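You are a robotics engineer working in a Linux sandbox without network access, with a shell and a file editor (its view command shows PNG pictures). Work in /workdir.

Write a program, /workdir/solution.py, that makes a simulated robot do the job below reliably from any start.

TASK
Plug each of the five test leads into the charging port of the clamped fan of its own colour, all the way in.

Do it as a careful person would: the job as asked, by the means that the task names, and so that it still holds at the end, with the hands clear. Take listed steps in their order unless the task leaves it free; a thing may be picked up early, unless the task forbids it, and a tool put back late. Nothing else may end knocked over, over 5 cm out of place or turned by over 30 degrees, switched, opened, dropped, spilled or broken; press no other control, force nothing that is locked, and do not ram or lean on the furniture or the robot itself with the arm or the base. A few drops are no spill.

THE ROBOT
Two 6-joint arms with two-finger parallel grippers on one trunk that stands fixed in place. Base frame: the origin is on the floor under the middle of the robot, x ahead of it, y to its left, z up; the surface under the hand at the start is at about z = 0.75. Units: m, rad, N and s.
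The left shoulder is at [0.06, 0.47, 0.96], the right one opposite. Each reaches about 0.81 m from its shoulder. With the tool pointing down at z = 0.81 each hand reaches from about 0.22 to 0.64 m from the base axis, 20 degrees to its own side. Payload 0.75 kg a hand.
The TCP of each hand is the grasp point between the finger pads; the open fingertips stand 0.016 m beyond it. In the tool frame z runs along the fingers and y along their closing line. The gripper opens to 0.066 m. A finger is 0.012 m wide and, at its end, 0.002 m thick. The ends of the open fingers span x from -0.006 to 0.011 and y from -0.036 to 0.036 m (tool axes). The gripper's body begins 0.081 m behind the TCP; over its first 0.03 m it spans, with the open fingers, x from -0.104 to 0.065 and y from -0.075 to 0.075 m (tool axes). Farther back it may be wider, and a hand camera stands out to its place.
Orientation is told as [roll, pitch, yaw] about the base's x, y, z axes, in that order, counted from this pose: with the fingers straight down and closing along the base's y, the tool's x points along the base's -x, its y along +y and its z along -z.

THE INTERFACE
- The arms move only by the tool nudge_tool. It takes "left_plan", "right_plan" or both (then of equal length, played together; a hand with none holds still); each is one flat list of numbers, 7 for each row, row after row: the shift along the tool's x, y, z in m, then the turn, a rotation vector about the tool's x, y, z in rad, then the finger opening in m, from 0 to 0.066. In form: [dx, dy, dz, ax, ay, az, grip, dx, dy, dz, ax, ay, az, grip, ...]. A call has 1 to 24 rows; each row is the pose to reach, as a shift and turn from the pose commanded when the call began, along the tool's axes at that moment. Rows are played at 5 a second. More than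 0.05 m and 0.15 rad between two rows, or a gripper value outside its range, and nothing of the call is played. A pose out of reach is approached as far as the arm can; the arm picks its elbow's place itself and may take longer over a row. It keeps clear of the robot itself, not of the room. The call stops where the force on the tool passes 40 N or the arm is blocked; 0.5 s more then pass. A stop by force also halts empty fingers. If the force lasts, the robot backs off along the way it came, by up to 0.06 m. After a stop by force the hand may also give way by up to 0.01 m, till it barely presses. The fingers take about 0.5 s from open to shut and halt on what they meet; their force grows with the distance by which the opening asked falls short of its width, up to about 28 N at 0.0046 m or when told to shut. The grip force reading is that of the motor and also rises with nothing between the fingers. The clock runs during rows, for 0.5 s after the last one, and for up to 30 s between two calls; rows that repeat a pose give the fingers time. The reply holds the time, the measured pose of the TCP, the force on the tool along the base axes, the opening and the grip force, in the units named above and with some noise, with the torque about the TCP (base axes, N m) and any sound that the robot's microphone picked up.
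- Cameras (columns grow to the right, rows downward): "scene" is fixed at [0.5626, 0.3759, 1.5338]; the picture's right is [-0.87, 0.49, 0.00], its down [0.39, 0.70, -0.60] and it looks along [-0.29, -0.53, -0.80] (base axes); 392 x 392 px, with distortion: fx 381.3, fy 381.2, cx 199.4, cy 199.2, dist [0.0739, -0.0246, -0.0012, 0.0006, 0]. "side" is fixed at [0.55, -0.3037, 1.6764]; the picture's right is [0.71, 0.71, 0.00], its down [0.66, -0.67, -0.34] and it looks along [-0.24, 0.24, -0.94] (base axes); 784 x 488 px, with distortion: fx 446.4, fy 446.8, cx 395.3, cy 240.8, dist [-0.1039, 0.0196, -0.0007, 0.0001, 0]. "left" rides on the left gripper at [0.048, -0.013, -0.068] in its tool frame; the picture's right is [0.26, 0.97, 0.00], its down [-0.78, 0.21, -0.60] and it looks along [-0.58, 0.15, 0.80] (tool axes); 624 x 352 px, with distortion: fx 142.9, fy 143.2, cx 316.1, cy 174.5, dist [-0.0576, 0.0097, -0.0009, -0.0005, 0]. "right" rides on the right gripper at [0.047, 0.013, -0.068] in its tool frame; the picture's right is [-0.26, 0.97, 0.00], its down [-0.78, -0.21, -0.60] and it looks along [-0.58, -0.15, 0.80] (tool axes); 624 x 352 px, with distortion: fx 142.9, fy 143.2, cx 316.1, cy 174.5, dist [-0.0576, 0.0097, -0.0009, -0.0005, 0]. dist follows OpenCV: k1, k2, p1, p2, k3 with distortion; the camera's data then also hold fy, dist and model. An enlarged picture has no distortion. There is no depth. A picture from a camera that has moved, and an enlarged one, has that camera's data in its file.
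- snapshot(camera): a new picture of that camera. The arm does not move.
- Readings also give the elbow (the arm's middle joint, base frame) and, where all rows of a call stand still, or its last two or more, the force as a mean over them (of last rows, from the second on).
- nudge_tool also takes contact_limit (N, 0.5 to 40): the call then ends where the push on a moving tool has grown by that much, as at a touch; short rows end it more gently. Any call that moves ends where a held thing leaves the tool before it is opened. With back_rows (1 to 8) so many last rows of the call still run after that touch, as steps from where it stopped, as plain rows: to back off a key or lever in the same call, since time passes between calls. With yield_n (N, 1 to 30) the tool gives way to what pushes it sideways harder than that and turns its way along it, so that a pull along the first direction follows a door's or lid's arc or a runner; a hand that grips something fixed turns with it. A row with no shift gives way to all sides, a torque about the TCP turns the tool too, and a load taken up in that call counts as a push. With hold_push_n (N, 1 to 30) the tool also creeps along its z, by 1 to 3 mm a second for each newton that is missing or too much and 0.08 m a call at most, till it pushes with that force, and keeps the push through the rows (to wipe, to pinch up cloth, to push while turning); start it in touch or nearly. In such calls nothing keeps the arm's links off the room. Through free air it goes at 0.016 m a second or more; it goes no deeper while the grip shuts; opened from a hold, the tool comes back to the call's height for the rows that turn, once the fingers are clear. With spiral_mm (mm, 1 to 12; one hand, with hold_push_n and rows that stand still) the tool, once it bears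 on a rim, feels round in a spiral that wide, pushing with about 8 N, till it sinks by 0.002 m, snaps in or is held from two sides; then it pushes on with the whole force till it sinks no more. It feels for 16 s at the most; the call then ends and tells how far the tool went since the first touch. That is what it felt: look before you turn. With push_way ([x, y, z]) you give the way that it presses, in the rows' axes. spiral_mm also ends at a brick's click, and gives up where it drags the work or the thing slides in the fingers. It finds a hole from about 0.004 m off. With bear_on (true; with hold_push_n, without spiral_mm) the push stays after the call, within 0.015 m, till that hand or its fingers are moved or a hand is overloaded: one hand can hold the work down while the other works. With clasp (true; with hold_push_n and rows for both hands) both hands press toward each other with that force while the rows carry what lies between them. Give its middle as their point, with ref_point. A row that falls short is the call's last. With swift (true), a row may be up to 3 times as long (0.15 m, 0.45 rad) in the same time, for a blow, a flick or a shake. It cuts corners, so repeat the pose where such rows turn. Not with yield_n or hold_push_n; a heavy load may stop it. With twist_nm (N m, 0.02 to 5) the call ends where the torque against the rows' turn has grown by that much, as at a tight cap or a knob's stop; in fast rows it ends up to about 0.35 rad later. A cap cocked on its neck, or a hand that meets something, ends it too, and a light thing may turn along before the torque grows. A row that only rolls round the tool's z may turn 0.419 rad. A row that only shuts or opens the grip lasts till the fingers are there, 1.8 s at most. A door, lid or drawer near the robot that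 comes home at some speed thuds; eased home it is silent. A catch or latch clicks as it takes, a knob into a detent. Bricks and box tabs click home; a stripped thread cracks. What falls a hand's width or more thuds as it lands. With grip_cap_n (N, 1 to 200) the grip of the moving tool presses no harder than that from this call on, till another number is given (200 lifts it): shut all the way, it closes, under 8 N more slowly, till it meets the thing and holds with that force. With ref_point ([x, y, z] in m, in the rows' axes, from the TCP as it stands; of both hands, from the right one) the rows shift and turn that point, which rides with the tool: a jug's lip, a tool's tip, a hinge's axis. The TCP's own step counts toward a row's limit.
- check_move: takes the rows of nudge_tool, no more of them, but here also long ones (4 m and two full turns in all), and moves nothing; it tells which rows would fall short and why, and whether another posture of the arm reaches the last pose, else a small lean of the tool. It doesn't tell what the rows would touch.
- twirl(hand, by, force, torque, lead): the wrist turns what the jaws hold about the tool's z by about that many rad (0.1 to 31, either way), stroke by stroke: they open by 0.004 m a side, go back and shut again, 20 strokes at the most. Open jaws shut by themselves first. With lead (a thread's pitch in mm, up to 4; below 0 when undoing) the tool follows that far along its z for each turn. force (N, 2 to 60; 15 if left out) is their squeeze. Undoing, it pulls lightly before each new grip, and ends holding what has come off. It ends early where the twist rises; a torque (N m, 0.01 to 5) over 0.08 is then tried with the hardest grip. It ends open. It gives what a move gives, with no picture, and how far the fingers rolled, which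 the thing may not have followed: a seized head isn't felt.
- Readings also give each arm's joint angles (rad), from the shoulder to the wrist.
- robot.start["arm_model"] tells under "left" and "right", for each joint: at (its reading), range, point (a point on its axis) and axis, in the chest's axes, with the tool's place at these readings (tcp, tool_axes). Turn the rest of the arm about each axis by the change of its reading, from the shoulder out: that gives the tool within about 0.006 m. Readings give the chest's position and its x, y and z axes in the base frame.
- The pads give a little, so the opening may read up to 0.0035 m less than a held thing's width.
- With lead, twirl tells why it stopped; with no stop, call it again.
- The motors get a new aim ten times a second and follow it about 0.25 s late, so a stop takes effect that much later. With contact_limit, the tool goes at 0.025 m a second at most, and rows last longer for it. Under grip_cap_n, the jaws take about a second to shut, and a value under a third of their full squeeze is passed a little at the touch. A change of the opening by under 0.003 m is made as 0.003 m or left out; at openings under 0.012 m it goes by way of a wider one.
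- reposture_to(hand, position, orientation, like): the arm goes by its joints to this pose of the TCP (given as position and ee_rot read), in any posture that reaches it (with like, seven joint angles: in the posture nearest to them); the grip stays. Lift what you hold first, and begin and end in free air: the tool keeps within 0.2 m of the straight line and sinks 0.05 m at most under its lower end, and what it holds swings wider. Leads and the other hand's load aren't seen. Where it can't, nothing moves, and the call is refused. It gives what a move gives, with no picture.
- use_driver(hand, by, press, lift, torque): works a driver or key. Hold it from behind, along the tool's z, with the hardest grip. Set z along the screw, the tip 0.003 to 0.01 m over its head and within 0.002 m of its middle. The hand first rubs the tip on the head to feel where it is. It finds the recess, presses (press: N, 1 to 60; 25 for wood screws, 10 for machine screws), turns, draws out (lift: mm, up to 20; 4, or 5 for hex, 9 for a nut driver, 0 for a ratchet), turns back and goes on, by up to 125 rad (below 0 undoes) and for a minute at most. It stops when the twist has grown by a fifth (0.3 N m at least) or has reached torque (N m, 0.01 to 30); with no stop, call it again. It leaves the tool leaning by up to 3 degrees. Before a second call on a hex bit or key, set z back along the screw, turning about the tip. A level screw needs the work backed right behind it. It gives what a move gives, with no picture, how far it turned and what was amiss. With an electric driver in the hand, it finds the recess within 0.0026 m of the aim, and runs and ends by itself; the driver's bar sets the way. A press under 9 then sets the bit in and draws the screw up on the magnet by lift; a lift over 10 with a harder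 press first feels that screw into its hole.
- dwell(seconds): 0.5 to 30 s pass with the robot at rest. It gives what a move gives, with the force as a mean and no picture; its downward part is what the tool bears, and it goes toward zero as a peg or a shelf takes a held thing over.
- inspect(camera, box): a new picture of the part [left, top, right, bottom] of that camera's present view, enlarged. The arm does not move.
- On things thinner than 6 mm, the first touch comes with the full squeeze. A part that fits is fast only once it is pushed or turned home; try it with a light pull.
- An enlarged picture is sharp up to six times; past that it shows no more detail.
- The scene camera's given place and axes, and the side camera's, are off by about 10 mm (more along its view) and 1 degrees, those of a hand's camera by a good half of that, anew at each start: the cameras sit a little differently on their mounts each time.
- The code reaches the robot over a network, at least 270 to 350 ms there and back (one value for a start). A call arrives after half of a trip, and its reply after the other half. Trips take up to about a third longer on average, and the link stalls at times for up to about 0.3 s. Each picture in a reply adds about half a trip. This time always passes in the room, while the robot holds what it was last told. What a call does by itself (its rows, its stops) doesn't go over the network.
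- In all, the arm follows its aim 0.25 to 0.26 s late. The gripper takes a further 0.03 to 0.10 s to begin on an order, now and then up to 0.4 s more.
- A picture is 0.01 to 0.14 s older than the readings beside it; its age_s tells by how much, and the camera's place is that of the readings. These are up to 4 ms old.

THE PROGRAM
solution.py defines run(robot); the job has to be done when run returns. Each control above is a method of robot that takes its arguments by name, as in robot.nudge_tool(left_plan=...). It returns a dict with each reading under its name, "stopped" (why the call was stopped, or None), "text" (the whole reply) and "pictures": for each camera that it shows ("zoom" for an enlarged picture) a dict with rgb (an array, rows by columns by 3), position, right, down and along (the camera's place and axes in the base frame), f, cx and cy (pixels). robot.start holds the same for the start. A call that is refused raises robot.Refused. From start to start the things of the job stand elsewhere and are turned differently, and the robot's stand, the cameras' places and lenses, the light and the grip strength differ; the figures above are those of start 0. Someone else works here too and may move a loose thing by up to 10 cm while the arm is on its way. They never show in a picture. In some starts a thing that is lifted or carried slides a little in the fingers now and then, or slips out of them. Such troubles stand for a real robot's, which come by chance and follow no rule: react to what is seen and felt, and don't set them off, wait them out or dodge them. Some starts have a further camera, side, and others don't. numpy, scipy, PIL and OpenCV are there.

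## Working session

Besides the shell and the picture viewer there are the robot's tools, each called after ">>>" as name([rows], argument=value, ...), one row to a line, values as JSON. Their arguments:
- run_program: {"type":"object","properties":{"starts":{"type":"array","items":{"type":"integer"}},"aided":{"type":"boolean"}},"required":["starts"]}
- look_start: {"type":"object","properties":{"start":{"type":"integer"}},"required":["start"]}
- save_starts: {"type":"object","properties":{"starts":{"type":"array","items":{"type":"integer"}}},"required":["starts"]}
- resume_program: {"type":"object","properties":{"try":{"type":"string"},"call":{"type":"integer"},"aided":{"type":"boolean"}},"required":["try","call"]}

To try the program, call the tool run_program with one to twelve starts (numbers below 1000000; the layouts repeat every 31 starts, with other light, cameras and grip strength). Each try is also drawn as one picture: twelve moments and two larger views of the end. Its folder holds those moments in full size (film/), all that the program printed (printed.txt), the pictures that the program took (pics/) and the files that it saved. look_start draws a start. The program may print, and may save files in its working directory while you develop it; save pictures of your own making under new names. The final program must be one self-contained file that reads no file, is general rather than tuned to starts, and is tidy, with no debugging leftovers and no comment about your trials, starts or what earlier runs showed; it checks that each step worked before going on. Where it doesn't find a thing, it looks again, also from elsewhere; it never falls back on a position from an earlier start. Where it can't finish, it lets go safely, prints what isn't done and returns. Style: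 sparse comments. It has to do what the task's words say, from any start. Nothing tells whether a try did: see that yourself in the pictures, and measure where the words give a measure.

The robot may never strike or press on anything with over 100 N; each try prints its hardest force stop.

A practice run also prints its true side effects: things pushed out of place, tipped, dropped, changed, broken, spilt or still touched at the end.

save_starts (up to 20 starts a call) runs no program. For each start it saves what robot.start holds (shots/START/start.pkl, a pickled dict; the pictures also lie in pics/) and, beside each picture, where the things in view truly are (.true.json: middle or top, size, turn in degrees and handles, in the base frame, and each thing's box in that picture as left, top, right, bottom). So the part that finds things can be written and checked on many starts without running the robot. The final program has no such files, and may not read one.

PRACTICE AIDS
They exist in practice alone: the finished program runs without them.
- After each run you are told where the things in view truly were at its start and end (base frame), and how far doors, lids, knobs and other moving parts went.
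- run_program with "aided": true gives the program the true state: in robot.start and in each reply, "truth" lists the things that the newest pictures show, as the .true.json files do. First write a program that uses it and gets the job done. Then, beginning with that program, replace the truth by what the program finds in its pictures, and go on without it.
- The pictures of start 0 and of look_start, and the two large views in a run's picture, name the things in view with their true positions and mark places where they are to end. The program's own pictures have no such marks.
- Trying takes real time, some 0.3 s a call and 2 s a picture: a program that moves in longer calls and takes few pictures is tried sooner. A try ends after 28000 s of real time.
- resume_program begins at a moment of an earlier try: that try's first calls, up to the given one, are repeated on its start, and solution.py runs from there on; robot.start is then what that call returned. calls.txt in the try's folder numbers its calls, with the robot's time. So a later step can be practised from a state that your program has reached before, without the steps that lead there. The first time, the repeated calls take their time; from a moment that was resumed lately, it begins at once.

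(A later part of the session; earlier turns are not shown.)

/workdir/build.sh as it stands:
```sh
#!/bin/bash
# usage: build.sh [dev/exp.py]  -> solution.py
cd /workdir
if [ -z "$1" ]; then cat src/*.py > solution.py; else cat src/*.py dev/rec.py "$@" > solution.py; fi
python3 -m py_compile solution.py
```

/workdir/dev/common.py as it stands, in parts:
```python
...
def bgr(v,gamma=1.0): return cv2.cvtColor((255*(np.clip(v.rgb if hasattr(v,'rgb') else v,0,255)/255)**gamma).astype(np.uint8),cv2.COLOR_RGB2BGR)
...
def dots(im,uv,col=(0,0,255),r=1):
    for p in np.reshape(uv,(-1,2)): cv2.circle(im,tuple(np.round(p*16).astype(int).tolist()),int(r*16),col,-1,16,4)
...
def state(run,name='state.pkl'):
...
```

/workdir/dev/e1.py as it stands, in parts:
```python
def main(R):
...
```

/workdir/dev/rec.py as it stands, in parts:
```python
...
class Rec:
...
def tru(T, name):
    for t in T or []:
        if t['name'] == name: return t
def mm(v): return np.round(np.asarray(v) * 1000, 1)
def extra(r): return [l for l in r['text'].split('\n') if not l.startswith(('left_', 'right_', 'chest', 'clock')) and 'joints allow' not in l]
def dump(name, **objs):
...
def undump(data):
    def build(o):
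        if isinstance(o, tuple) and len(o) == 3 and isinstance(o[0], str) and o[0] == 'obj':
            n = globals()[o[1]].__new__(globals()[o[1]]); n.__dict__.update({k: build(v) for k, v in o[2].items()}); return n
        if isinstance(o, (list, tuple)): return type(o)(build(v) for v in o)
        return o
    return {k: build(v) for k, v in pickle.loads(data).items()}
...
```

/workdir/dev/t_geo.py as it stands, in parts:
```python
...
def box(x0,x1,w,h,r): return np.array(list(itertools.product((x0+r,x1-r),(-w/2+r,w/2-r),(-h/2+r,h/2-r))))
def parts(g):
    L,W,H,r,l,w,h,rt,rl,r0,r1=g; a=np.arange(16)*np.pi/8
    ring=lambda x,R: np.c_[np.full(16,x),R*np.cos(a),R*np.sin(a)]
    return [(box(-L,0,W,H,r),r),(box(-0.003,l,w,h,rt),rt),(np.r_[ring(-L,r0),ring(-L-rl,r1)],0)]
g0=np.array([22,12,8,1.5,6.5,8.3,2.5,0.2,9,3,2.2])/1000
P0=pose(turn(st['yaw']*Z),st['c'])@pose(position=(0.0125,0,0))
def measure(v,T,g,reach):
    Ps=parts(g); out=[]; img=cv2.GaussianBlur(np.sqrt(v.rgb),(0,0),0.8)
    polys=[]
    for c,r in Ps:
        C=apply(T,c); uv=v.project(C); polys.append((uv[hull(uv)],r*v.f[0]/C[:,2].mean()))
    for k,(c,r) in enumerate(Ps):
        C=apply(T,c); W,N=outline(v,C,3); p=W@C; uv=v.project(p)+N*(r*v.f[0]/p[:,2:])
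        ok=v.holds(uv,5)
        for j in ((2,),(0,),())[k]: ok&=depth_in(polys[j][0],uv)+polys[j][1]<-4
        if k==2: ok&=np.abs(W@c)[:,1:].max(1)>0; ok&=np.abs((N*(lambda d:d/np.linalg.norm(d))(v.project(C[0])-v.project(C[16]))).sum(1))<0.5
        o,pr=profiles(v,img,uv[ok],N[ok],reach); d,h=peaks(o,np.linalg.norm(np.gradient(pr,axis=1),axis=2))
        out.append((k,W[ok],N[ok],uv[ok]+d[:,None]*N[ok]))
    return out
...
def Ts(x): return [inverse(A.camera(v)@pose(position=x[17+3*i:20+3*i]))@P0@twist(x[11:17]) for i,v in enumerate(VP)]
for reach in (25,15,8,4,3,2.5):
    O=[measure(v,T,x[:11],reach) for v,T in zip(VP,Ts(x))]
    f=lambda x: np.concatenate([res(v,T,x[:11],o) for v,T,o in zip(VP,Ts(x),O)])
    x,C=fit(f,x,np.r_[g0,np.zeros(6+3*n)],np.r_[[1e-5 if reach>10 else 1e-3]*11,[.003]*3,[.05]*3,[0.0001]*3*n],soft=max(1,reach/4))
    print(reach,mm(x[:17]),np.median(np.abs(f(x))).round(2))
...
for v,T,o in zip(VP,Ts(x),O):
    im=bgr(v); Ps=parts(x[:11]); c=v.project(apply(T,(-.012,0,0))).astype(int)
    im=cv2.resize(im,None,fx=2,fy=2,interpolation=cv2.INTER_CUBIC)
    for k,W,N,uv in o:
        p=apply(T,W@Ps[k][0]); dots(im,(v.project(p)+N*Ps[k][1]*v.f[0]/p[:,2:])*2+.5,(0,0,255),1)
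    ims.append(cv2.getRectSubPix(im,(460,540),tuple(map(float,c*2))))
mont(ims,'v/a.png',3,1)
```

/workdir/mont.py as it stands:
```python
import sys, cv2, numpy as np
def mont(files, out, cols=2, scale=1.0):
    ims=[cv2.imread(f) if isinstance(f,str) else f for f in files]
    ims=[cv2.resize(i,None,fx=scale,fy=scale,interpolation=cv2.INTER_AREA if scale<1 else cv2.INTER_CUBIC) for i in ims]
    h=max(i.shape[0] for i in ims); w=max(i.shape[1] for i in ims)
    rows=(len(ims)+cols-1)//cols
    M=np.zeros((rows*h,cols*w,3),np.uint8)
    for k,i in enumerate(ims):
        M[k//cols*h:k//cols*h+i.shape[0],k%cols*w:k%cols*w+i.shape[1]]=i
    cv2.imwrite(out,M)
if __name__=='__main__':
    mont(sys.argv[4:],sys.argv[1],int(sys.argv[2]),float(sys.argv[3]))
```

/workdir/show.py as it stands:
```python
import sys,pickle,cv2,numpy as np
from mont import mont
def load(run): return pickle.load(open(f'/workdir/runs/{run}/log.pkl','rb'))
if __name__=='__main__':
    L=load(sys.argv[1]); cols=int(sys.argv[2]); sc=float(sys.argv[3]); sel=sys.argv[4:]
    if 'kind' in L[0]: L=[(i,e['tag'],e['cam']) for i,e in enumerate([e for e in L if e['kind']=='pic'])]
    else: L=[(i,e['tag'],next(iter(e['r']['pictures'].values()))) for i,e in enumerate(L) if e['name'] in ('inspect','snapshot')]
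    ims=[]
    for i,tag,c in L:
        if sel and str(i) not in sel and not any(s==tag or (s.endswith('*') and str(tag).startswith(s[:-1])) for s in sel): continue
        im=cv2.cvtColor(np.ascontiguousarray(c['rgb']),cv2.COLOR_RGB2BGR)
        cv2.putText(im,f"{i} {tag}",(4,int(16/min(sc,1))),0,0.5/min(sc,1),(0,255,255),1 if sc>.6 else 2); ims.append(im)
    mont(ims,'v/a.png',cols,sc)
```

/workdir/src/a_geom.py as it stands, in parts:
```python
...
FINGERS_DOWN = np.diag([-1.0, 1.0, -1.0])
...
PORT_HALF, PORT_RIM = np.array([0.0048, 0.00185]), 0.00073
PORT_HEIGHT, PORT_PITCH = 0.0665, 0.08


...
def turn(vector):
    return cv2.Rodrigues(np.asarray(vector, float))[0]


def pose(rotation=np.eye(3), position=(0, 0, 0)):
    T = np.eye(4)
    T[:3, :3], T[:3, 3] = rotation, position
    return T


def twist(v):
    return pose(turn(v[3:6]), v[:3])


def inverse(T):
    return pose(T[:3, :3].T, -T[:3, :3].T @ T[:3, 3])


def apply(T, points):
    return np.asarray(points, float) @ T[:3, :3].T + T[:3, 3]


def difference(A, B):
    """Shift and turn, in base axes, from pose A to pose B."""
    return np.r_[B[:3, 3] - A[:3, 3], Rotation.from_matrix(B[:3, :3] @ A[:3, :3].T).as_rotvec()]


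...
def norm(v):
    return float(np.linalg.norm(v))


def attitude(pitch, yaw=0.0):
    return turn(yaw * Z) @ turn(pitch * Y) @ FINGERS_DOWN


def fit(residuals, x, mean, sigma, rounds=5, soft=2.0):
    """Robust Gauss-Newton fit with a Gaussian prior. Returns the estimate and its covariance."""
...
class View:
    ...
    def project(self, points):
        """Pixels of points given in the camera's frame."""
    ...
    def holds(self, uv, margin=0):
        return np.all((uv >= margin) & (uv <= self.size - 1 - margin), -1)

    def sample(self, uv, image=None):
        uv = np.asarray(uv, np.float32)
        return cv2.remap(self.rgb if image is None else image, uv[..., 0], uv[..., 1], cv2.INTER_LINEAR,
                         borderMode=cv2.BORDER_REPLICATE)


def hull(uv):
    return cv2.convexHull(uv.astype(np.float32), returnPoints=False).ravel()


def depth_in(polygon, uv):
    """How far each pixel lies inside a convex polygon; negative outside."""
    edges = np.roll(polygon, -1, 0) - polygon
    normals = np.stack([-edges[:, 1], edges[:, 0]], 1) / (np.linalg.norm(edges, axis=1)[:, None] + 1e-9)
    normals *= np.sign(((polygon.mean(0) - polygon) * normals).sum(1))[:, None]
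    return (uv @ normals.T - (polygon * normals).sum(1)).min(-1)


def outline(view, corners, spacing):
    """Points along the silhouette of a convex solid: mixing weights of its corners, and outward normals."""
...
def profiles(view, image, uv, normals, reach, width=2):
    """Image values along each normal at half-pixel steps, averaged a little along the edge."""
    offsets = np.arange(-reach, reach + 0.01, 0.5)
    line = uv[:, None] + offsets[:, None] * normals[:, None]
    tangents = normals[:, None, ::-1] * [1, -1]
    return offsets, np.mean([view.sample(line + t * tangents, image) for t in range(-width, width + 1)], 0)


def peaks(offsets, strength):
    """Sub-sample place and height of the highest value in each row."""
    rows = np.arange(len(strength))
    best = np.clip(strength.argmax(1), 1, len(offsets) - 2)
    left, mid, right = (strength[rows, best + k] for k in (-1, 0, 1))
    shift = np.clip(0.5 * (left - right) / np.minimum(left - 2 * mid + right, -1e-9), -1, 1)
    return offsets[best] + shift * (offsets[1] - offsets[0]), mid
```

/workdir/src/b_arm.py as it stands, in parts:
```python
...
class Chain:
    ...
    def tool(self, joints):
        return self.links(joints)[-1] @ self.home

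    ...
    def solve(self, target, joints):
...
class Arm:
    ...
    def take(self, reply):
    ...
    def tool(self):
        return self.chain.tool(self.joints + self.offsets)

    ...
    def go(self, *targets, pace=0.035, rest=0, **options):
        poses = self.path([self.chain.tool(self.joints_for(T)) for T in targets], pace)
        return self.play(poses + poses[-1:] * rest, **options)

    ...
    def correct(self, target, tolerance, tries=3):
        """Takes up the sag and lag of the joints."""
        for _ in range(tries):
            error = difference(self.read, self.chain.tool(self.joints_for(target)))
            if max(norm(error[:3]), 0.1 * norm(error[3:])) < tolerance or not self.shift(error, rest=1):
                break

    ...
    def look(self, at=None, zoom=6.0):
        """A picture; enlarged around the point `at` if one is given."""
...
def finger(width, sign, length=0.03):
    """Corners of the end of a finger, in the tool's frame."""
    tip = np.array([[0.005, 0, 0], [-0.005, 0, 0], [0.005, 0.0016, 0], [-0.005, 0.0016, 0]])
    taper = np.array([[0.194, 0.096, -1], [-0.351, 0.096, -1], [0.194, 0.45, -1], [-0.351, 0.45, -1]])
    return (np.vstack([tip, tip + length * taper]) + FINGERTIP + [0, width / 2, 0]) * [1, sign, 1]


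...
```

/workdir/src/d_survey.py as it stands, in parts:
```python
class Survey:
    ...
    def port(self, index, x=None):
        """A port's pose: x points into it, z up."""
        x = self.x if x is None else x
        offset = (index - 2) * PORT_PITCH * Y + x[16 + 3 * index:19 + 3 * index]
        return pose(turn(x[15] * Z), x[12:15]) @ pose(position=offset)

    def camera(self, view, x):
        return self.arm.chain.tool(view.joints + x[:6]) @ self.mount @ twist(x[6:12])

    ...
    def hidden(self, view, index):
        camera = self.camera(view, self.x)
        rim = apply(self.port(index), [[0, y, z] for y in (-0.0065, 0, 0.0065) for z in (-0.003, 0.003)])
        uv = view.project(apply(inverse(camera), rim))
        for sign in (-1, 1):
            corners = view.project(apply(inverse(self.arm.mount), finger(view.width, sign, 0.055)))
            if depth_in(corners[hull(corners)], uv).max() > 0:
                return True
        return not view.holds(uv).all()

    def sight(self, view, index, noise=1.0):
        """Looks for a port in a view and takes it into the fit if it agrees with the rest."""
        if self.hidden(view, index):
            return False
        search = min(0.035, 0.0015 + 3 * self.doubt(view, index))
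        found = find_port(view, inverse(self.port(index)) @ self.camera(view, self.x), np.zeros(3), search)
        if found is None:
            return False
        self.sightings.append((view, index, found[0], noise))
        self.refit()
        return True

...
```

View /workdir/v/a.png

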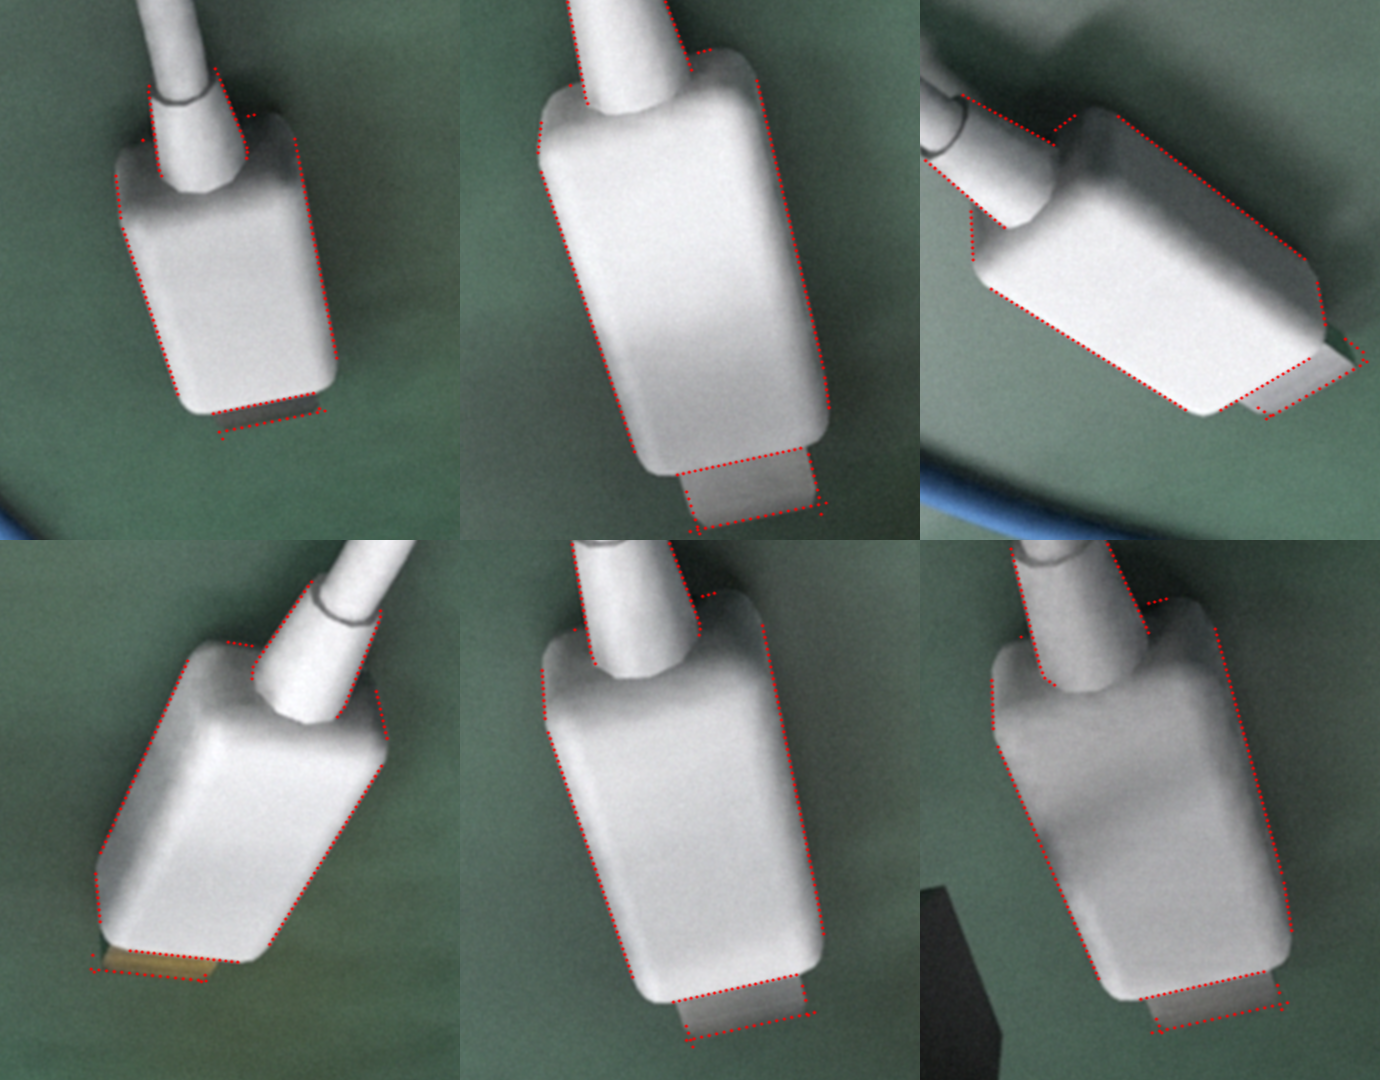

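```bash
cd /workdir
python3 - <<'E'
s=open('/workdir/src/a_geom.py').read()
s=s.replace('''PORT_HEIGHT, PORT_PITCH = 0.0665, 0.08
''','''PORT_HEIGHT, PORT_PITCH = 0.0655, 0.08
TIP = np.array([0.0066, 0.00825, 0.0024])
BODY, BODY_ROUND = np.array([0.024, 0.0125, 0.0085]), 0.002
RELIEF = 0.007
''')
open('/workdir/src/a_geom.py','w').write(s)
E
cat > src/e_plug.py <<'E'


# ---------------------------------------------------------------- plugs
# A plug's frame lies in the middle of its metal end, x pointing out of it, z across its flat side.

def plug_parts():
    """Body, metal tip and strain relief, each as corners and a rounding radius."""
    signs = np.array(list(itertools.product((-0.5, 0.5), repeat=3)))
    angles = np.arange(16) * np.pi / 8
    ring = np.c_[np.zeros(16), np.cos(angles), np.sin(angles)]
    rear = -TIP[0] - BODY[0]
    return [(signs * (BODY - 2 * BODY_ROUND) + PLUG_MIDDLE, BODY_ROUND),
            (signs * TIP - TIP[0] / 2 * X, 0.0),
            (np.vstack([ring * 0.003 + rear * X, ring * 0.00225 + (rear - RELIEF) * X]), 0.0)]


def plug_edges(view, T, spacing):
    """Visible outline of a plug at pose T in the camera's frame: points, rounding radii and normals."""
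    parts = plug_parts()
    shapes = []
    for corners, radius in parts:
        seen = apply(T, corners)
        uv = view.project(seen)
        shapes.append((uv[hull(uv)], radius * view.f[0] / seen[:, 2].mean()))
    edges = []
    for index, (corners, radius) in enumerate(parts):
        weights, normals = outline(view, apply(T, corners), spacing)
        points, radii = weights @ corners, np.full(len(weights), radius)
        uv = edge_pixels(view, T, points, radii, normals)
        if index == 2:
            keep = weights[:, :16].any(1) & weights[:, 16:].any(1)
        else:
            shape, margin = shapes[2 if index == 0 else 0]
            keep = depth_in(shape, uv) + margin < -0.0004 * view.f[0] / T[2, 3]
        edges.append(np.c_[points, radii, normals][keep])
    edges = np.vstack(edges)
    return edges[:, :3], edges[:, 3], edges[:, 4:]


def edge_pixels(view, T, points, radii, normals):
    seen = apply(T, points)
    return view.project(seen) + normals * (radii * view.f[0] / seen[:, 2])[:, None]


def clear_of(blockers, uv, margin):
    flat = uv.reshape(-1, 2)
    return np.all([depth_in(shape, flat) < -margin for shape in blockers] + [np.ones(len(flat), bool)], 0).reshape(uv.shape[:-1])


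def search_plug(view, T, trials, blockers):
    """Of the trial twists of pose T, the one whose outline lies best on the picture's edges."""
    scale = view.f[0] / T[2, 3] / 1000
    image = cv2.GaussianBlur(np.sqrt(view.rgb), (0, 0), 0.2 * scale + 0.4)
    points, radii, normals = plug_edges(view, T, 0.8 * scale)
    uv = np.array([edge_pixels(view, T @ twist(trial), points, radii, normals) for trial in trials])
    gap = (0.35 * scale + 0.5) * normals
    step = np.linalg.norm(view.sample(uv + gap, image) - view.sample(uv - gap, image), axis=2)
    usable = view.holds(uv, 2) & clear_of(blockers, uv, 0.3 * scale)
    scores = np.where(usable, np.minimum(step, 2.0), 0.7).mean(1)
    return T @ twist(trials[scores.argmax()])


def fit_plug(view, T, expected, sigma, blockers):
    """Fits a plug's outline, starting at T. Poses are in the camera's frame; sigma is in the plug's.

    Returns the pose and the share of the outline that was found."""
    image = cv2.GaussianBlur(np.sqrt(view.rgb), (0, 0), 0.8)
    scale = view.f[0] / T[2, 3] / 1000
    middle = pose(position=PLUG_MIDDLE)
    base = expected @ middle
    x = difference(np.eye(4), inverse(base) @ T @ middle)
    for reach in (1.0 * scale + 1, 0.6 * scale + 1, 0.3 * scale + 1, 0.2 * scale + 1):
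        points, radii, normals = plug_edges(view, T, 0.3 * scale + 1)
        uv = edge_pixels(view, T, points, radii, normals)
        usable = view.holds(uv, reach) & clear_of(blockers, uv, 0.3 * scale)
        if usable.sum() < 20:
            return T, 0.0
        points, radii, normals, uv = points[usable], radii[usable], normals[usable], uv[usable]
        offsets, values = profiles(view, image, uv, normals, round(reach))
        shift, strength = peaks(offsets, np.linalg.norm(np.gradient(values, axis=1), axis=2))
        found = uv + shift[:, None] * normals
        trust = np.clip(strength / 0.2, 0, 1)

        def residuals(x):
            uv = edge_pixels(view, base @ twist(x) @ inverse(middle), points, radii, normals)
            return ((uv - found) * normals).sum(1) * trust / 2

        x, _ = fit(residuals, x, 0, sigma, 3, soft=max(0.35, reach / 10))
        T = base @ twist(x) @ inverse(middle)
    return T, float(np.mean((np.abs(residuals(x)) < 0.5 * trust) & (trust > 0.4)))


def finger_shapes(view, mount, signs=(-1, 1)):
    shapes = [view.project(apply(inverse(mount), finger(view.width, sign, 0.055))) for sign in signs]
    return [uv[hull(uv)] for uv in shapes]


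def plug_in_hand(view, mount, expected):
    """The held plug's pose in the tool's frame, and the share of its outline that was found."""
    blockers = finger_shapes(view, mount, [np.sign(mount[1, 3])])
    T = inverse(mount) @ expected
    trials = [np.r_[x * X + z * Z + PLUG_MIDDLE - turn(pitch * Y) @ PLUG_MIDDLE, pitch * Y]
              for x in np.arange(-0.008, 0.0081, 0.0008) for z in np.arange(-0.0045, 0.0031, 0.0015)
              for pitch in np.arange(-0.4, 0.41, 0.1)]
    found, share = fit_plug(view, search_plug(view, T, trials, blockers), T,
                            [0.004, 0.0003, 0.002, 0.02, 0.15, 0.02], blockers)
    return mount @ found, share
E
python3 - <<'E'
s=open('/workdir/src/a_geom.py').read()
s=s.replace('''RELIEF = 0.007
''','''RELIEF = 0.007
PLUG_MIDDLE = -(TIP[0] + BODY[0] / 2) * X
''')
open('/workdir/src/a_geom.py','w').write(s)
s=open('/workdir/src/d_survey.py').read()
a=s.index("        for sign in (-1, 1):\n            corners"); b=s.index("    def sight")
s=s[:a]+"        return not (view.holds(uv) & clear_of(finger_shapes(view, self.arm.mount), uv, 0)).all()\n\n"+s[b:]
open('/workdir/src/d_survey.py','w').write(s)
E
cat >> dev/common.py <<'E'
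def draw_plug(v,T,blockers=(),k=2,size=(460,540),gamma=1.0):
    im=cv2.resize(bgr(v,gamma),None,fx=k,fy=k,interpolation=cv2.INTER_CUBIC); p,r,n=plug_edges(v,T,4); uv=edge_pixels(v,T,p,r,n)
    dots(im,uv[clear_of(blockers,uv,2)]*k+(k-1)/2,(0,0,255),1)
    return cv2.getRectSubPix(im,size,tuple(map(float,v.project(apply(T,(-.016,0,0)))*k)))
E
cat > dev/t_held.py <<'E'
exec(open('/workdir/dev/common.py').read())
st=state('015_start0'); A=st['A']; VP=st['VP']; ims=[]
P0=pose(turn(st['yaw']*Z),st['c'])@pose(position=(0.017,0,0))
for v in VP:
    cam=A.camera(v); T=inverse(cam)@P0; bl=finger_shapes(v,A.mount); t=time.time()
    trials=[np.r_[x,y,0,0,0,a] for x in np.arange(-.005,.0051,.001) for y in np.arange(-.005,.0051,.001) for a in (-.1,0,.1)]
    F,q=fit_plug(v,search_plug(v,T,trials,bl),T,[.005,.005,.002,.01,.01,.1],bl); P=cam@F
    print(mm(difference(np.eye(4),P)),q,time.time()-t)
H=inverse(st['Tg'])@P; H=pose(turn(.35*Y)@FINGERS_DOWN,H[:3,3]*[1,0,1]) if 0 else pose(attitude(-0.35).T,H[:3,3]*[1,0,1]); print(mm(H[:3,3]))
for v in st['VH']:
    t=time.time(); F,q=plug_in_hand(v,A.mount,H); print(mm(difference(np.eye(4),inverse(H)@F)),q,time.time()-t)
    ims.append(draw_plug(v,inverse(A.mount)@F,finger_shapes(v,A.mount,[1])))
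print(mm(difference(np.eye(4),A.tool@F)),mm(difference(np.eye(4),inverse(st['S'].port(1))@A.tool@F)))
st['F']=F; pickle.dump(F,open('v/F15.pkl','wb'))
mont(ims,'v/a.png',3,1)
E
python3 dev/t_held.py
```

```text
[ 358.6 -138.4  754.7    1.2    2.7  -86.1] 0.83125 0.042783260345458984
[ 358.4 -137.8  754.    -0.9    4.3  -83.8] 0.8557692307692307 0.05261397361755371
[ 358.8 -138.9  754.6   -0.3    5.8  -84.1] 0.8225806451612904 0.06039571762084961
[ 359.  -137.3  754.2   -0.3    6.8  -84. ] 0.8068181818181818 0.05860543251037598
[ 358.7 -138.2  754.2    0.7    2.4  -86.1] 0.8686868686868687 0.06046938896179199
[ 361.8 -138.1  754.3   -3.9   -4.8  -83.3] 0.40425531914893614 0.058878421783447266
[ 358.8 -138.   754.6   -2.    -1.8  -83.9] 0.679144385026738 0.05558466911315918
[-15.4  -0.   20.1]
[ 1.2  0.1 -1.1  4.6  5.8  1.7] 0.5241379310344828 0.11450409889221191
[  0.5  -0.3   2.5   2.7 -34.4 -17.3] 0.5902777777777778 0.11627984046936035
[  0.7  -0.3   2.4   1.9 -48.4 -12.7] 0.6929133858267716 0.09436869621276855
[ 376.8 -183.7  818.9    0.6  -45.7  -20.1] [-18.3  -1.5   2.5   0.8 -45.7 -11.6]
```

View /workdir/v/a.png

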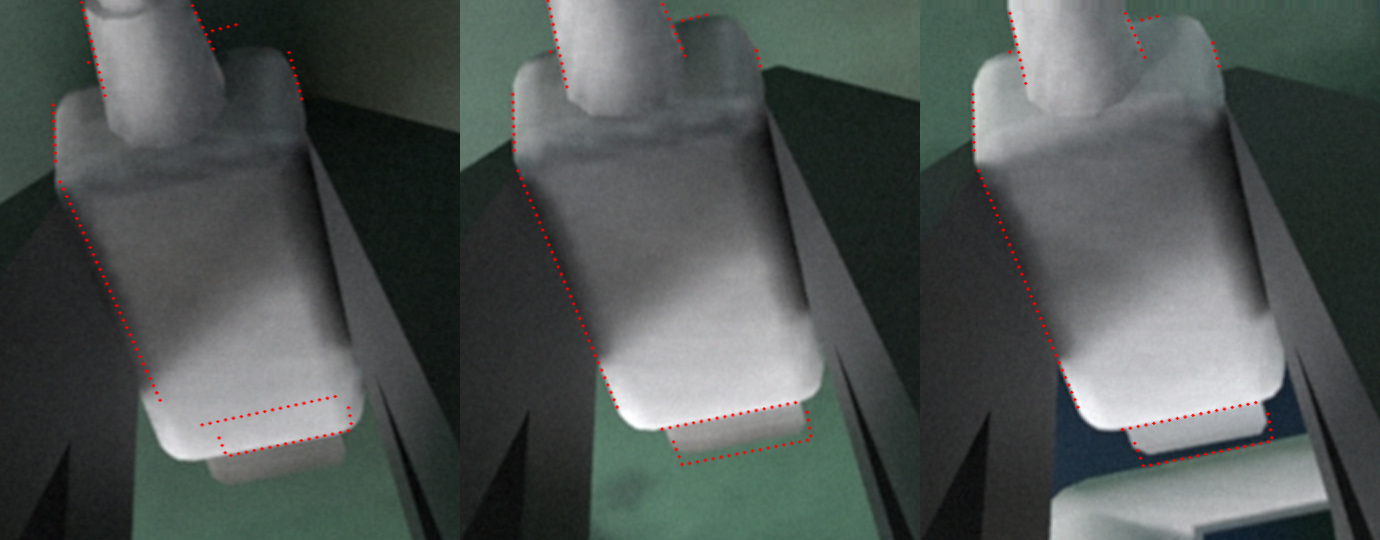

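```bash
cd /workdir; cat > dev/t_tip.py <<'E'
exec(open('/workdir/dev/common.py').read())
st=state('015_start0'); A=st['A']; VP=st['VP']; ims=[]
P0=pose(turn(-0.085*Z),(0.3587,-0.138,0.7544))
for v in VP[1:5]+st['VH'][1:]:
    if len(ims)<4: c=v.project(apply(inverse(A.camera(v))@P0,(-.002,0,0)))
    else: c=v.project(apply(inverse(A.mount)@pickle.load(open('v/F15.pkl','rb')),(-.002,0,0)))
    im=cv2.getRectSubPix(bgr(v,0.8),(110,80),tuple(map(float,c))); ims.append(cv2.resize(im,None,fx=4,fy=4,interpolation=cv2.INTER_CUBIC))
mont(ims,'v/a.png',3,1)
E
python3 dev/t_tip.py
```

```text
(no output)
```

View /workdir/v/a.png

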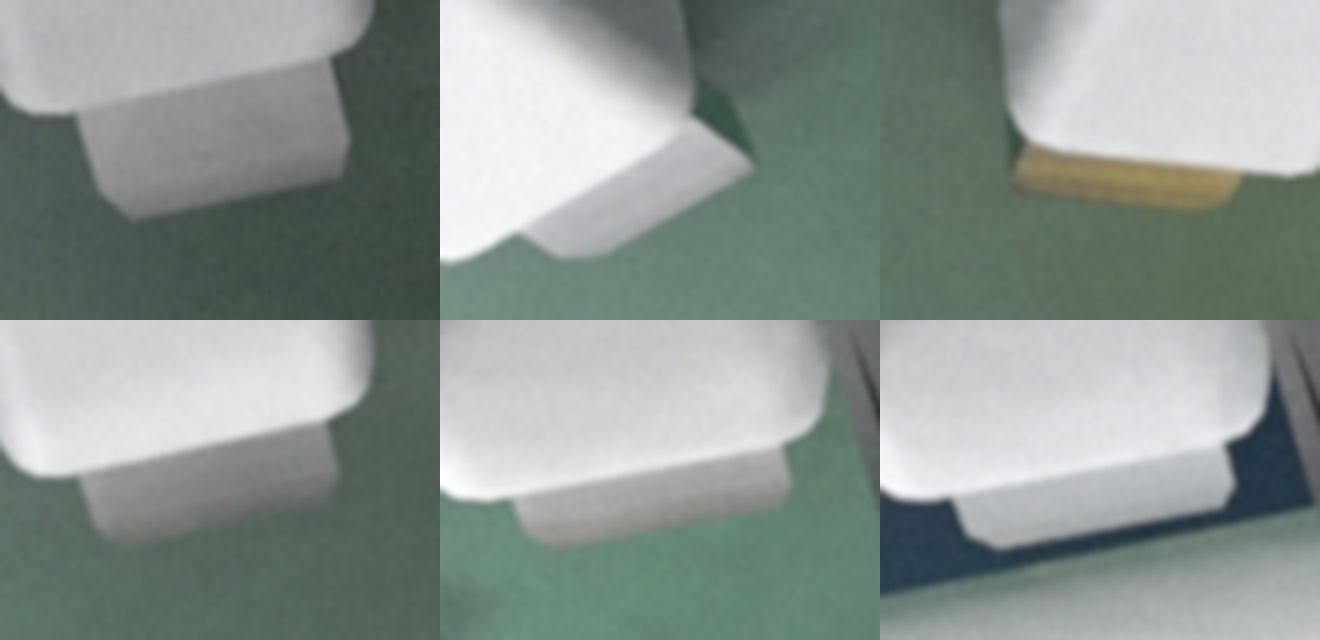

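```bash
cd /workdir; python3 - <<'E'
s=open('dev/t_geo.py').read()
s=s.replace("L,W,H,r,l,w,h,rt,rl,r0,r1=g;","L,W,H,r,l,w,h,c,cl,r0,r1=g; rl=.007;")
s=s.replace("(box(-0.003,l,w,h,rt),rt)","(np.r_[box(-0.003,l-cl,w,h,0),box(l,l,w-2*c,h-2*c,0)[:4]],0)")
s=s.replace("g0=np.array([22,12,8,1.5,6.5,8.3,2.5,0.2,9,3,2.2])/1000","g0=np.array([24,12.5,8.5,2,6.5,8.3,2.5,0.6,1.2,3,2.2])/1000")
s=s.replace("P0=pose(turn(st['yaw']*Z),st['c'])@pose(position=(0.0125,0,0))","P0=pose(turn(-0.085*Z),(0.3587,-0.138,0.7544))@pose(position=(-0.0066,0,0))")
s=s.replace("(25,15,8,4,3,2.5)","(8,5,4,3,2.5)").replace("[1e-5 if reach>10 else 1e-3]*11","[1e-3,1e-5,1e-3,1e-3],[1e-5 if reach>6 else .5e-3]*7").replace("[0.0001]*3*n","[0.0005]*3*n").replace("outline(v,C,3)","outline(v,C,1.5)")
s=s.replace("im=cv2.resize(im,None,fx=2,fy=2","im=cv2.resize(im,None,fx=4,fy=4").replace("*2+.5,(0,0,255),1)","*4+1.5,(0,0,255),1)").replace("(-.012,0,0)","(0.003,0,0)").replace("(460,540),tuple(map(float,c*2))","(460,300),tuple(map(float,c*4))")
open('dev/t_geo.py','w').write(s)
E
python3 dev/t_geo.py
```

```text
8 [24.  12.5  8.7  2.   6.5  8.3  2.5  0.6  1.2  3.   2.2  0.2 -0.1 -0.3 -2.5  9.9 -0.5] 0.23
5 [24.  12.5  8.5  2.1  6.6  8.2  2.6  0.9  1.8  3.   2.3 -0.1 -0.   0.1 -3.5  6.1 -0.2] 0.18
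4 [24.  12.5  8.5  2.1  6.5  8.3  2.7  0.9  1.9  3.   2.3 -0.1 -0.   0.1 -4.   6.2 -0.2] 0.16
3 [24.  12.5  8.6  2.1  6.5  8.3  2.6  0.9  1.9  3.   2.3 -0.1 -0.1  0.1 -4.5  6.6 -0.2] 0.16
2.5 [24.  12.5  8.6  2.1  6.5  8.3  2.6  0.8  1.9  3.   2.3 -0.1 -0.1  0.1 -4.5  6.4 -0.2] 0.16
[24.04 12.5   8.56  2.1   6.49  8.31  2.64  0.84  1.86  3.02  2.25] [ 0.3 -0.3  0.2 -0.2  0.5  0.1  0.4 -0.7 -0.2 -0.6 -0.1 -0.3  0.1  0.1 -0.1 -0.2  0.1 -0.2] [[ 0.9963  0.0851  0.0067  0.352 ]
 [-0.0851  0.9964  0.0039 -0.1375]
 [-0.0064 -0.0045  1.      0.7545]
 [ 0.      0.      0.      1.    ]]
```

View /workdir/v/a.png

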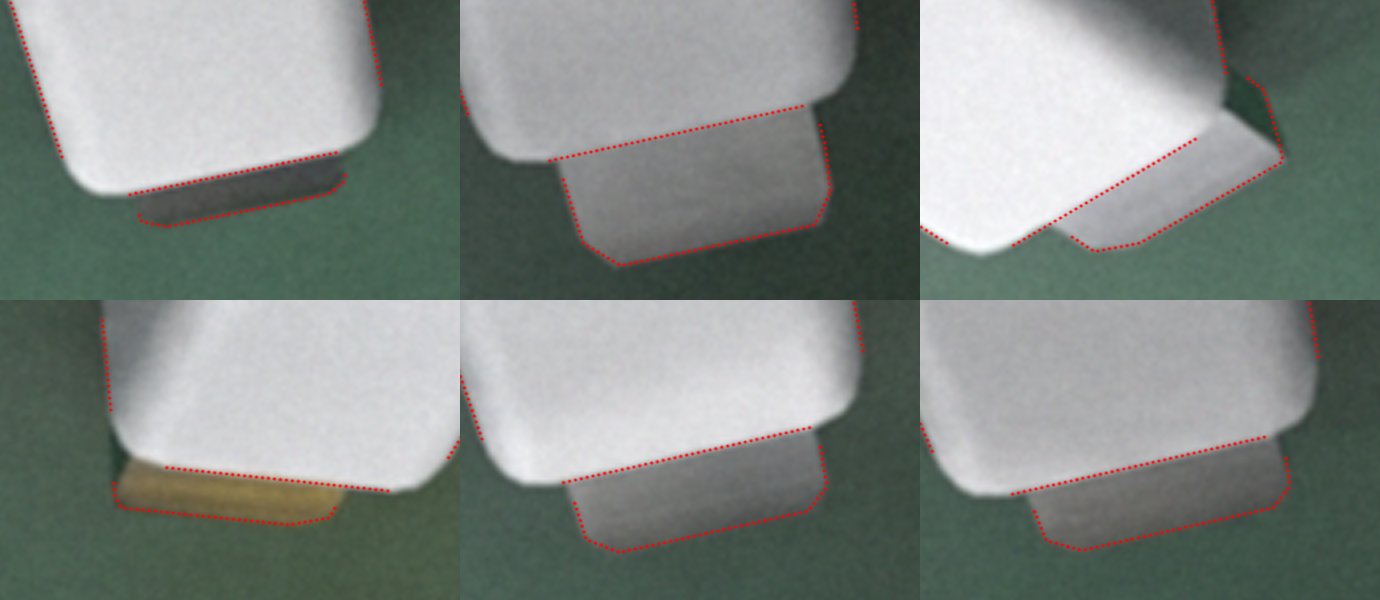

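```bash
cd /workdir; python3 - <<'E'
s=open('/workdir/src/a_geom.py').read()
s=s.replace("TIP = np.array([0.0066, 0.00825, 0.0024])","TIP, TIP_CHAMFER = np.array([0.0065, 0.0083, 0.0026]), np.array([0.00186, 0.00084, 0.00084])")
open('/workdir/src/a_geom.py','w').write(s)
E
cat > src/e_plug.py <<'E'


# ---------------------------------------------------------------- plugs
# A plug's frame lies in the middle of its metal end, x pointing out of it, z across its flat side.

def plug_parts():
    """Corners of the body, the metal tip and the strain relief."""
    signs = np.array(list(itertools.product((-1, 1), repeat=3)))
    octant = np.array([v for v in itertools.product(range(5), repeat=3) if sum(v) == 4])
    rounded = BODY / 2 - BODY_ROUND + BODY_ROUND * octant / np.linalg.norm(octant, axis=1)[:, None]
    body = (signs[:, None] * rounded).reshape(-1, 3) + PLUG_MIDDLE
    section = signs[:4] * (Y + Z)
    tip = np.vstack([section * TIP / 2 - TIP[0] * X, section * TIP / 2 - TIP_CHAMFER[0] * X,
                     section * (TIP / 2 - TIP_CHAMFER)])
    angles = np.arange(16) * np.pi / 8
    ring = np.c_[np.zeros(16), np.cos(angles), np.sin(angles)]
    relief = np.vstack([ring * 0.003, ring * 0.00225 - RELIEF * X]) - (TIP[0] + BODY[0]) * X
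    return body, tip, relief


def plug_edges(view, T, spacing):
    """Points of the visible outline of a plug at pose T in the camera's frame, and their normals in the picture."""
    parts = plug_parts()
    body, _, relief = (uv[hull(uv)] for uv in (view.project(apply(T, corners)) for corners in parts))
    edges = []
    for corners, cover in zip(parts, (relief, body, None)):
        weights, normals = outline(view, apply(T, corners), spacing)
        points = weights @ corners
        if cover is None:
            keep = weights[:, :16].any(1) & weights[:, 16:].any(1)
        else:
            keep = depth_in(cover, view.project(apply(T, points))) < -0.0004 * view.f[0] / T[2, 3]
        edges.append(np.c_[points, normals][keep])
    return np.hsplit(np.vstack(edges), [3])


def clear_of(shapes, uv, margin):
    clear = np.ones(uv.shape[:-1], bool)
    for shape in shapes:
        clear &= depth_in(shape, uv) < -margin
    return clear


def search_plug(view, T, trials, blockers):
    """Of the trial twists of a plug about its middle, the one whose outline lies best on the picture's edges."""
    scale = view.f[0] / T[2, 3] / 1000
    image = cv2.GaussianBlur(np.sqrt(view.rgb), (0, 0), 0.2 * scale + 0.4)
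    points, normals = plug_edges(view, T, 0.7 * scale)
    poses = [T @ pose(position=PLUG_MIDDLE) @ twist(trial) @ pose(position=-PLUG_MIDDLE) for trial in trials]
    uv = view.project(np.array([apply(P, points) for P in poses]))
    gap = (0.35 * scale + 0.5) * normals
    step = np.linalg.norm(view.sample(uv + gap, image) - view.sample(uv - gap, image), axis=2)
    usable = view.holds(uv, 2) & clear_of(blockers, uv, 0.2 * scale)
    return poses[np.where(usable, np.minimum(step, 2.0), 0.7).mean(1).argmax()]


def fit_plug(view, T, expected, sigma, blockers):
    """Fits a plug's outline, starting at T. Poses are in the camera's frame; sigma is in the plug's.

    Returns the pose and the share of the outline that was found."""
    image = cv2.GaussianBlur(np.sqrt(view.rgb), (0, 0), 0.8)
    scale = view.f[0] / T[2, 3] / 1000
    middle = pose(position=PLUG_MIDDLE)
    x = difference(np.eye(4), inverse(expected @ middle) @ T @ middle)
    for reach in np.array([0.7, 0.5, 0.3, 0.2]) * scale + 1:
        points, normals = plug_edges(view, T, 0.2 * scale + 1)
        uv = view.project(apply(T, points))
        usable = view.holds(uv, reach) & clear_of(blockers, uv, 0.2 * scale)
        if usable.sum() < 20:
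            return T, 0.0
        points, normals, uv = points[usable], normals[usable], uv[usable]
        offsets, values = profiles(view, image, uv, normals, round(reach))
        shift, strength = peaks(offsets, np.linalg.norm(np.gradient(values, axis=1), axis=2))
        found = uv + shift[:, None] * normals
        trust = np.clip(strength / 0.2, 0, 1)

        def residuals(x):
            uv = view.project(apply(expected @ middle @ twist(x), points - PLUG_MIDDLE))
            return ((uv - found) * normals).sum(1) * trust / 2

        x, _ = fit(residuals, x, 0, sigma, 3, soft=max(0.35, reach / 10))
        T = expected @ middle @ twist(x) @ inverse(middle)
    return T, float(np.mean((np.abs(residuals(x)) < 0.5 * trust) & (trust > 0.4)))


def finger_shapes(view, mount, signs=(-1, 1)):
    shapes = [view.project(apply(inverse(mount), finger(view.width, sign, 0.055))) for sign in signs]
    return [uv[hull(uv)] for uv in shapes]


def plug_in_hand(view, mount, expected):
    """The held plug's pose in the tool's frame, and the share of its outline that was found."""
    blockers = finger_shapes(view, mount, [np.sign(mount[1, 3])])
    T = inverse(mount) @ expected
    trials = [np.array([x, 0, z, 0, pitch, 0]) for x in np.arange(-0.008, 0.0081, 0.0007)
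              for z in np.arange(-0.0045, 0.0031, 0.0015) for pitch in np.arange(-0.4, 0.41, 0.1)]
    found, share = fit_plug(view, search_plug(view, T, trials, blockers), T,
                            [0.004, 0.0003, 0.002, 0.02, 0.15, 0.02], blockers)
    return mount @ found, share
E
python3 - <<'E'
s=open('/workdir/dev/common.py').read()
s=s.replace("p,r,n=plug_edges(v,T,4); uv=edge_pixels(v,T,p,r,n)","p,n=plug_edges(v,T,4); uv=v.project(apply(T,p))")
open('/workdir/dev/common.py','w').write(s)
E
python3 dev/t_held.py
```

```text
[ 358.7 -138.5  754.6    0.1    2.6  -87.1] 0.9581589958158996 0.0670461654663086
[ 358.4 -137.8  754.    -0.4    0.1  -83.7] 0.9870550161812298 0.07604026794433594
[ 358.7 -138.8  754.8   -1.     1.   -81.6] 0.9592592592592593 0.06820821762084961
[ 358.6 -137.3  754.4    0.9    9.2  -82.2] 0.9230769230769231 0.06814098358154297
[ 358.6 -138.2  754.2   -0.4    1.5  -86.3] 0.9628378378378378 0.07328534126281738
[ 358.9 -137.9  754.1   -3.     1.7  -85. ] 0.9305555555555556 0.07049560546875
[ 358.7 -138.   754.7   -2.4   -3.1  -84. ] 0.8268551236749117 0.06940293312072754
[-15.4  -0.   20.1]
[  0.6  -0.4   2.4   4.7 -42.1 -20.5] 0.8034934497816594 0.14192724227905273
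[  0.7  -0.4   2.4   7.1 -40.8 -17.8] 0.7304347826086957 0.1448347568511963
[  0.8  -0.3   2.4   7.5 -52.1 -13.3] 0.7777777777777778 0.11731123924255371
[ 376.8 -183.7  818.9    6.3  -49.4  -20.7] [-18.2  -1.6   2.4   6.5 -49.4 -12.2]
```

View /workdir/v/a.png

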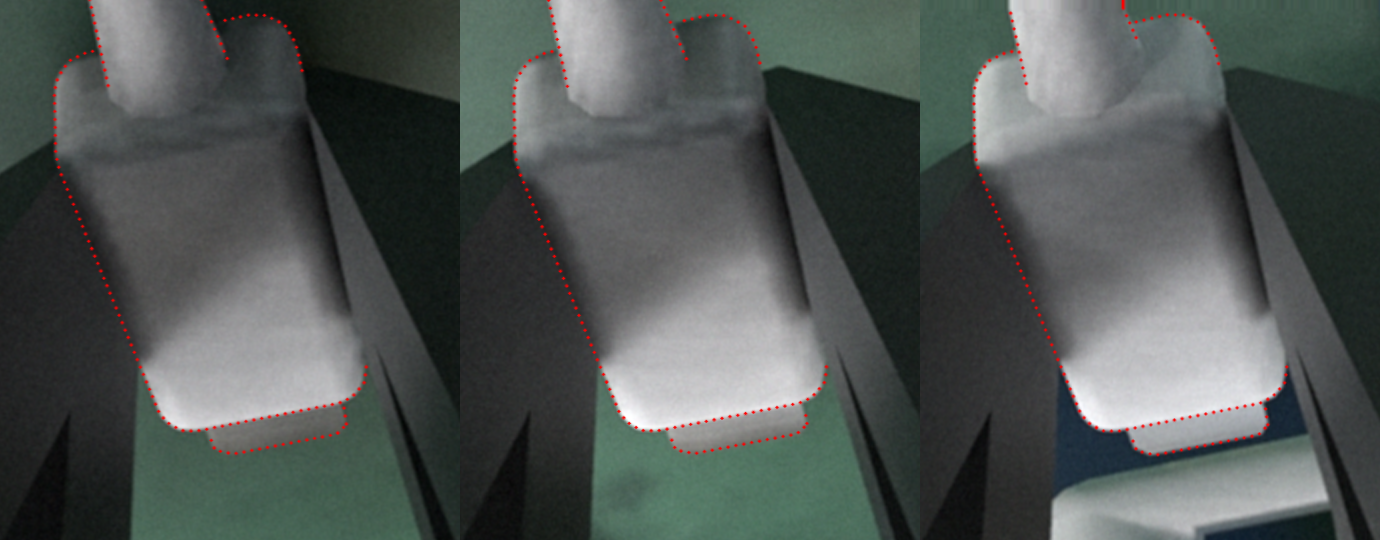

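```bash
cd /workdir; cat > embed.py <<'E'
import sys,base64,zlib
open('/workdir/dev/emb.py','w').write("STATE=%r\n"%base64.b64encode(zlib.compress(open(sys.argv[1],'rb').read())).decode()+'''
def restore(R):
    st=undump(zlib.decompress(base64.b64decode(STATE)))
    for o in st.values():
        if isinstance(o,Arm): o.robot=R; o.take(R.start)
    if 'S' in st: st['S'].arm=st['A']
    return st
''')
E
python3 embed.py runs/015_start0/state.pkl
cat > dev/e2.py <<'E'
def main(R):
    st = restore(R); A, S = st['A'], st['S']; port = S.port(1)
    H = pose(attitude(-0.35).T, (-0.0154, 0, 0.0201))
    H, q = plug_in_hand(A.look(apply(A.tool @ H, PLUG_MIDDLE + .004 * X)), A.mount, H); print(q)
    def say(t=''):
        e = difference(np.eye(4), inverse(port) @ A.tool @ H)
        print(t, mm(e), 'lag', mm(A.chain.solve(A.aim, A.joints) - A.joints), 'F', A.force, A.width, extra(A.reply))
    def at(d): return port @ pose(position=(d, 0, 0)) @ inverse(H)
    say(); A.go(at(-0.008), pace=0.004, rest=1); say('go')
    for i in range(5):
        A.correct(at(-0.005), 0.0004, 1); say('cor')
    R.tag = 'ins'; A.look(port[:3, 3])
    for i in range(14):
        e = difference(A.tool, at(0)); e[:3] = port[:3, :3] @ (port[:3, :3].T @ e[:3] * [0, 0.6, 0.6] + [0.0025, 0, 0]); e[3:] *= 0.5
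        A.shift(e, pace=0.001, rest=2); say('push')
        if i % 3 == 2:
            v = A.look(port[:3, 3]); H2, q = plug_in_hand(v, A.mount, H); print('   held', mm(difference(np.eye(4), inverse(H) @ H2)), q, tru(R.truth, 'white plug'))
E
./build.sh dev/emb.py dev/e2.py
```

```text
(no output)
```

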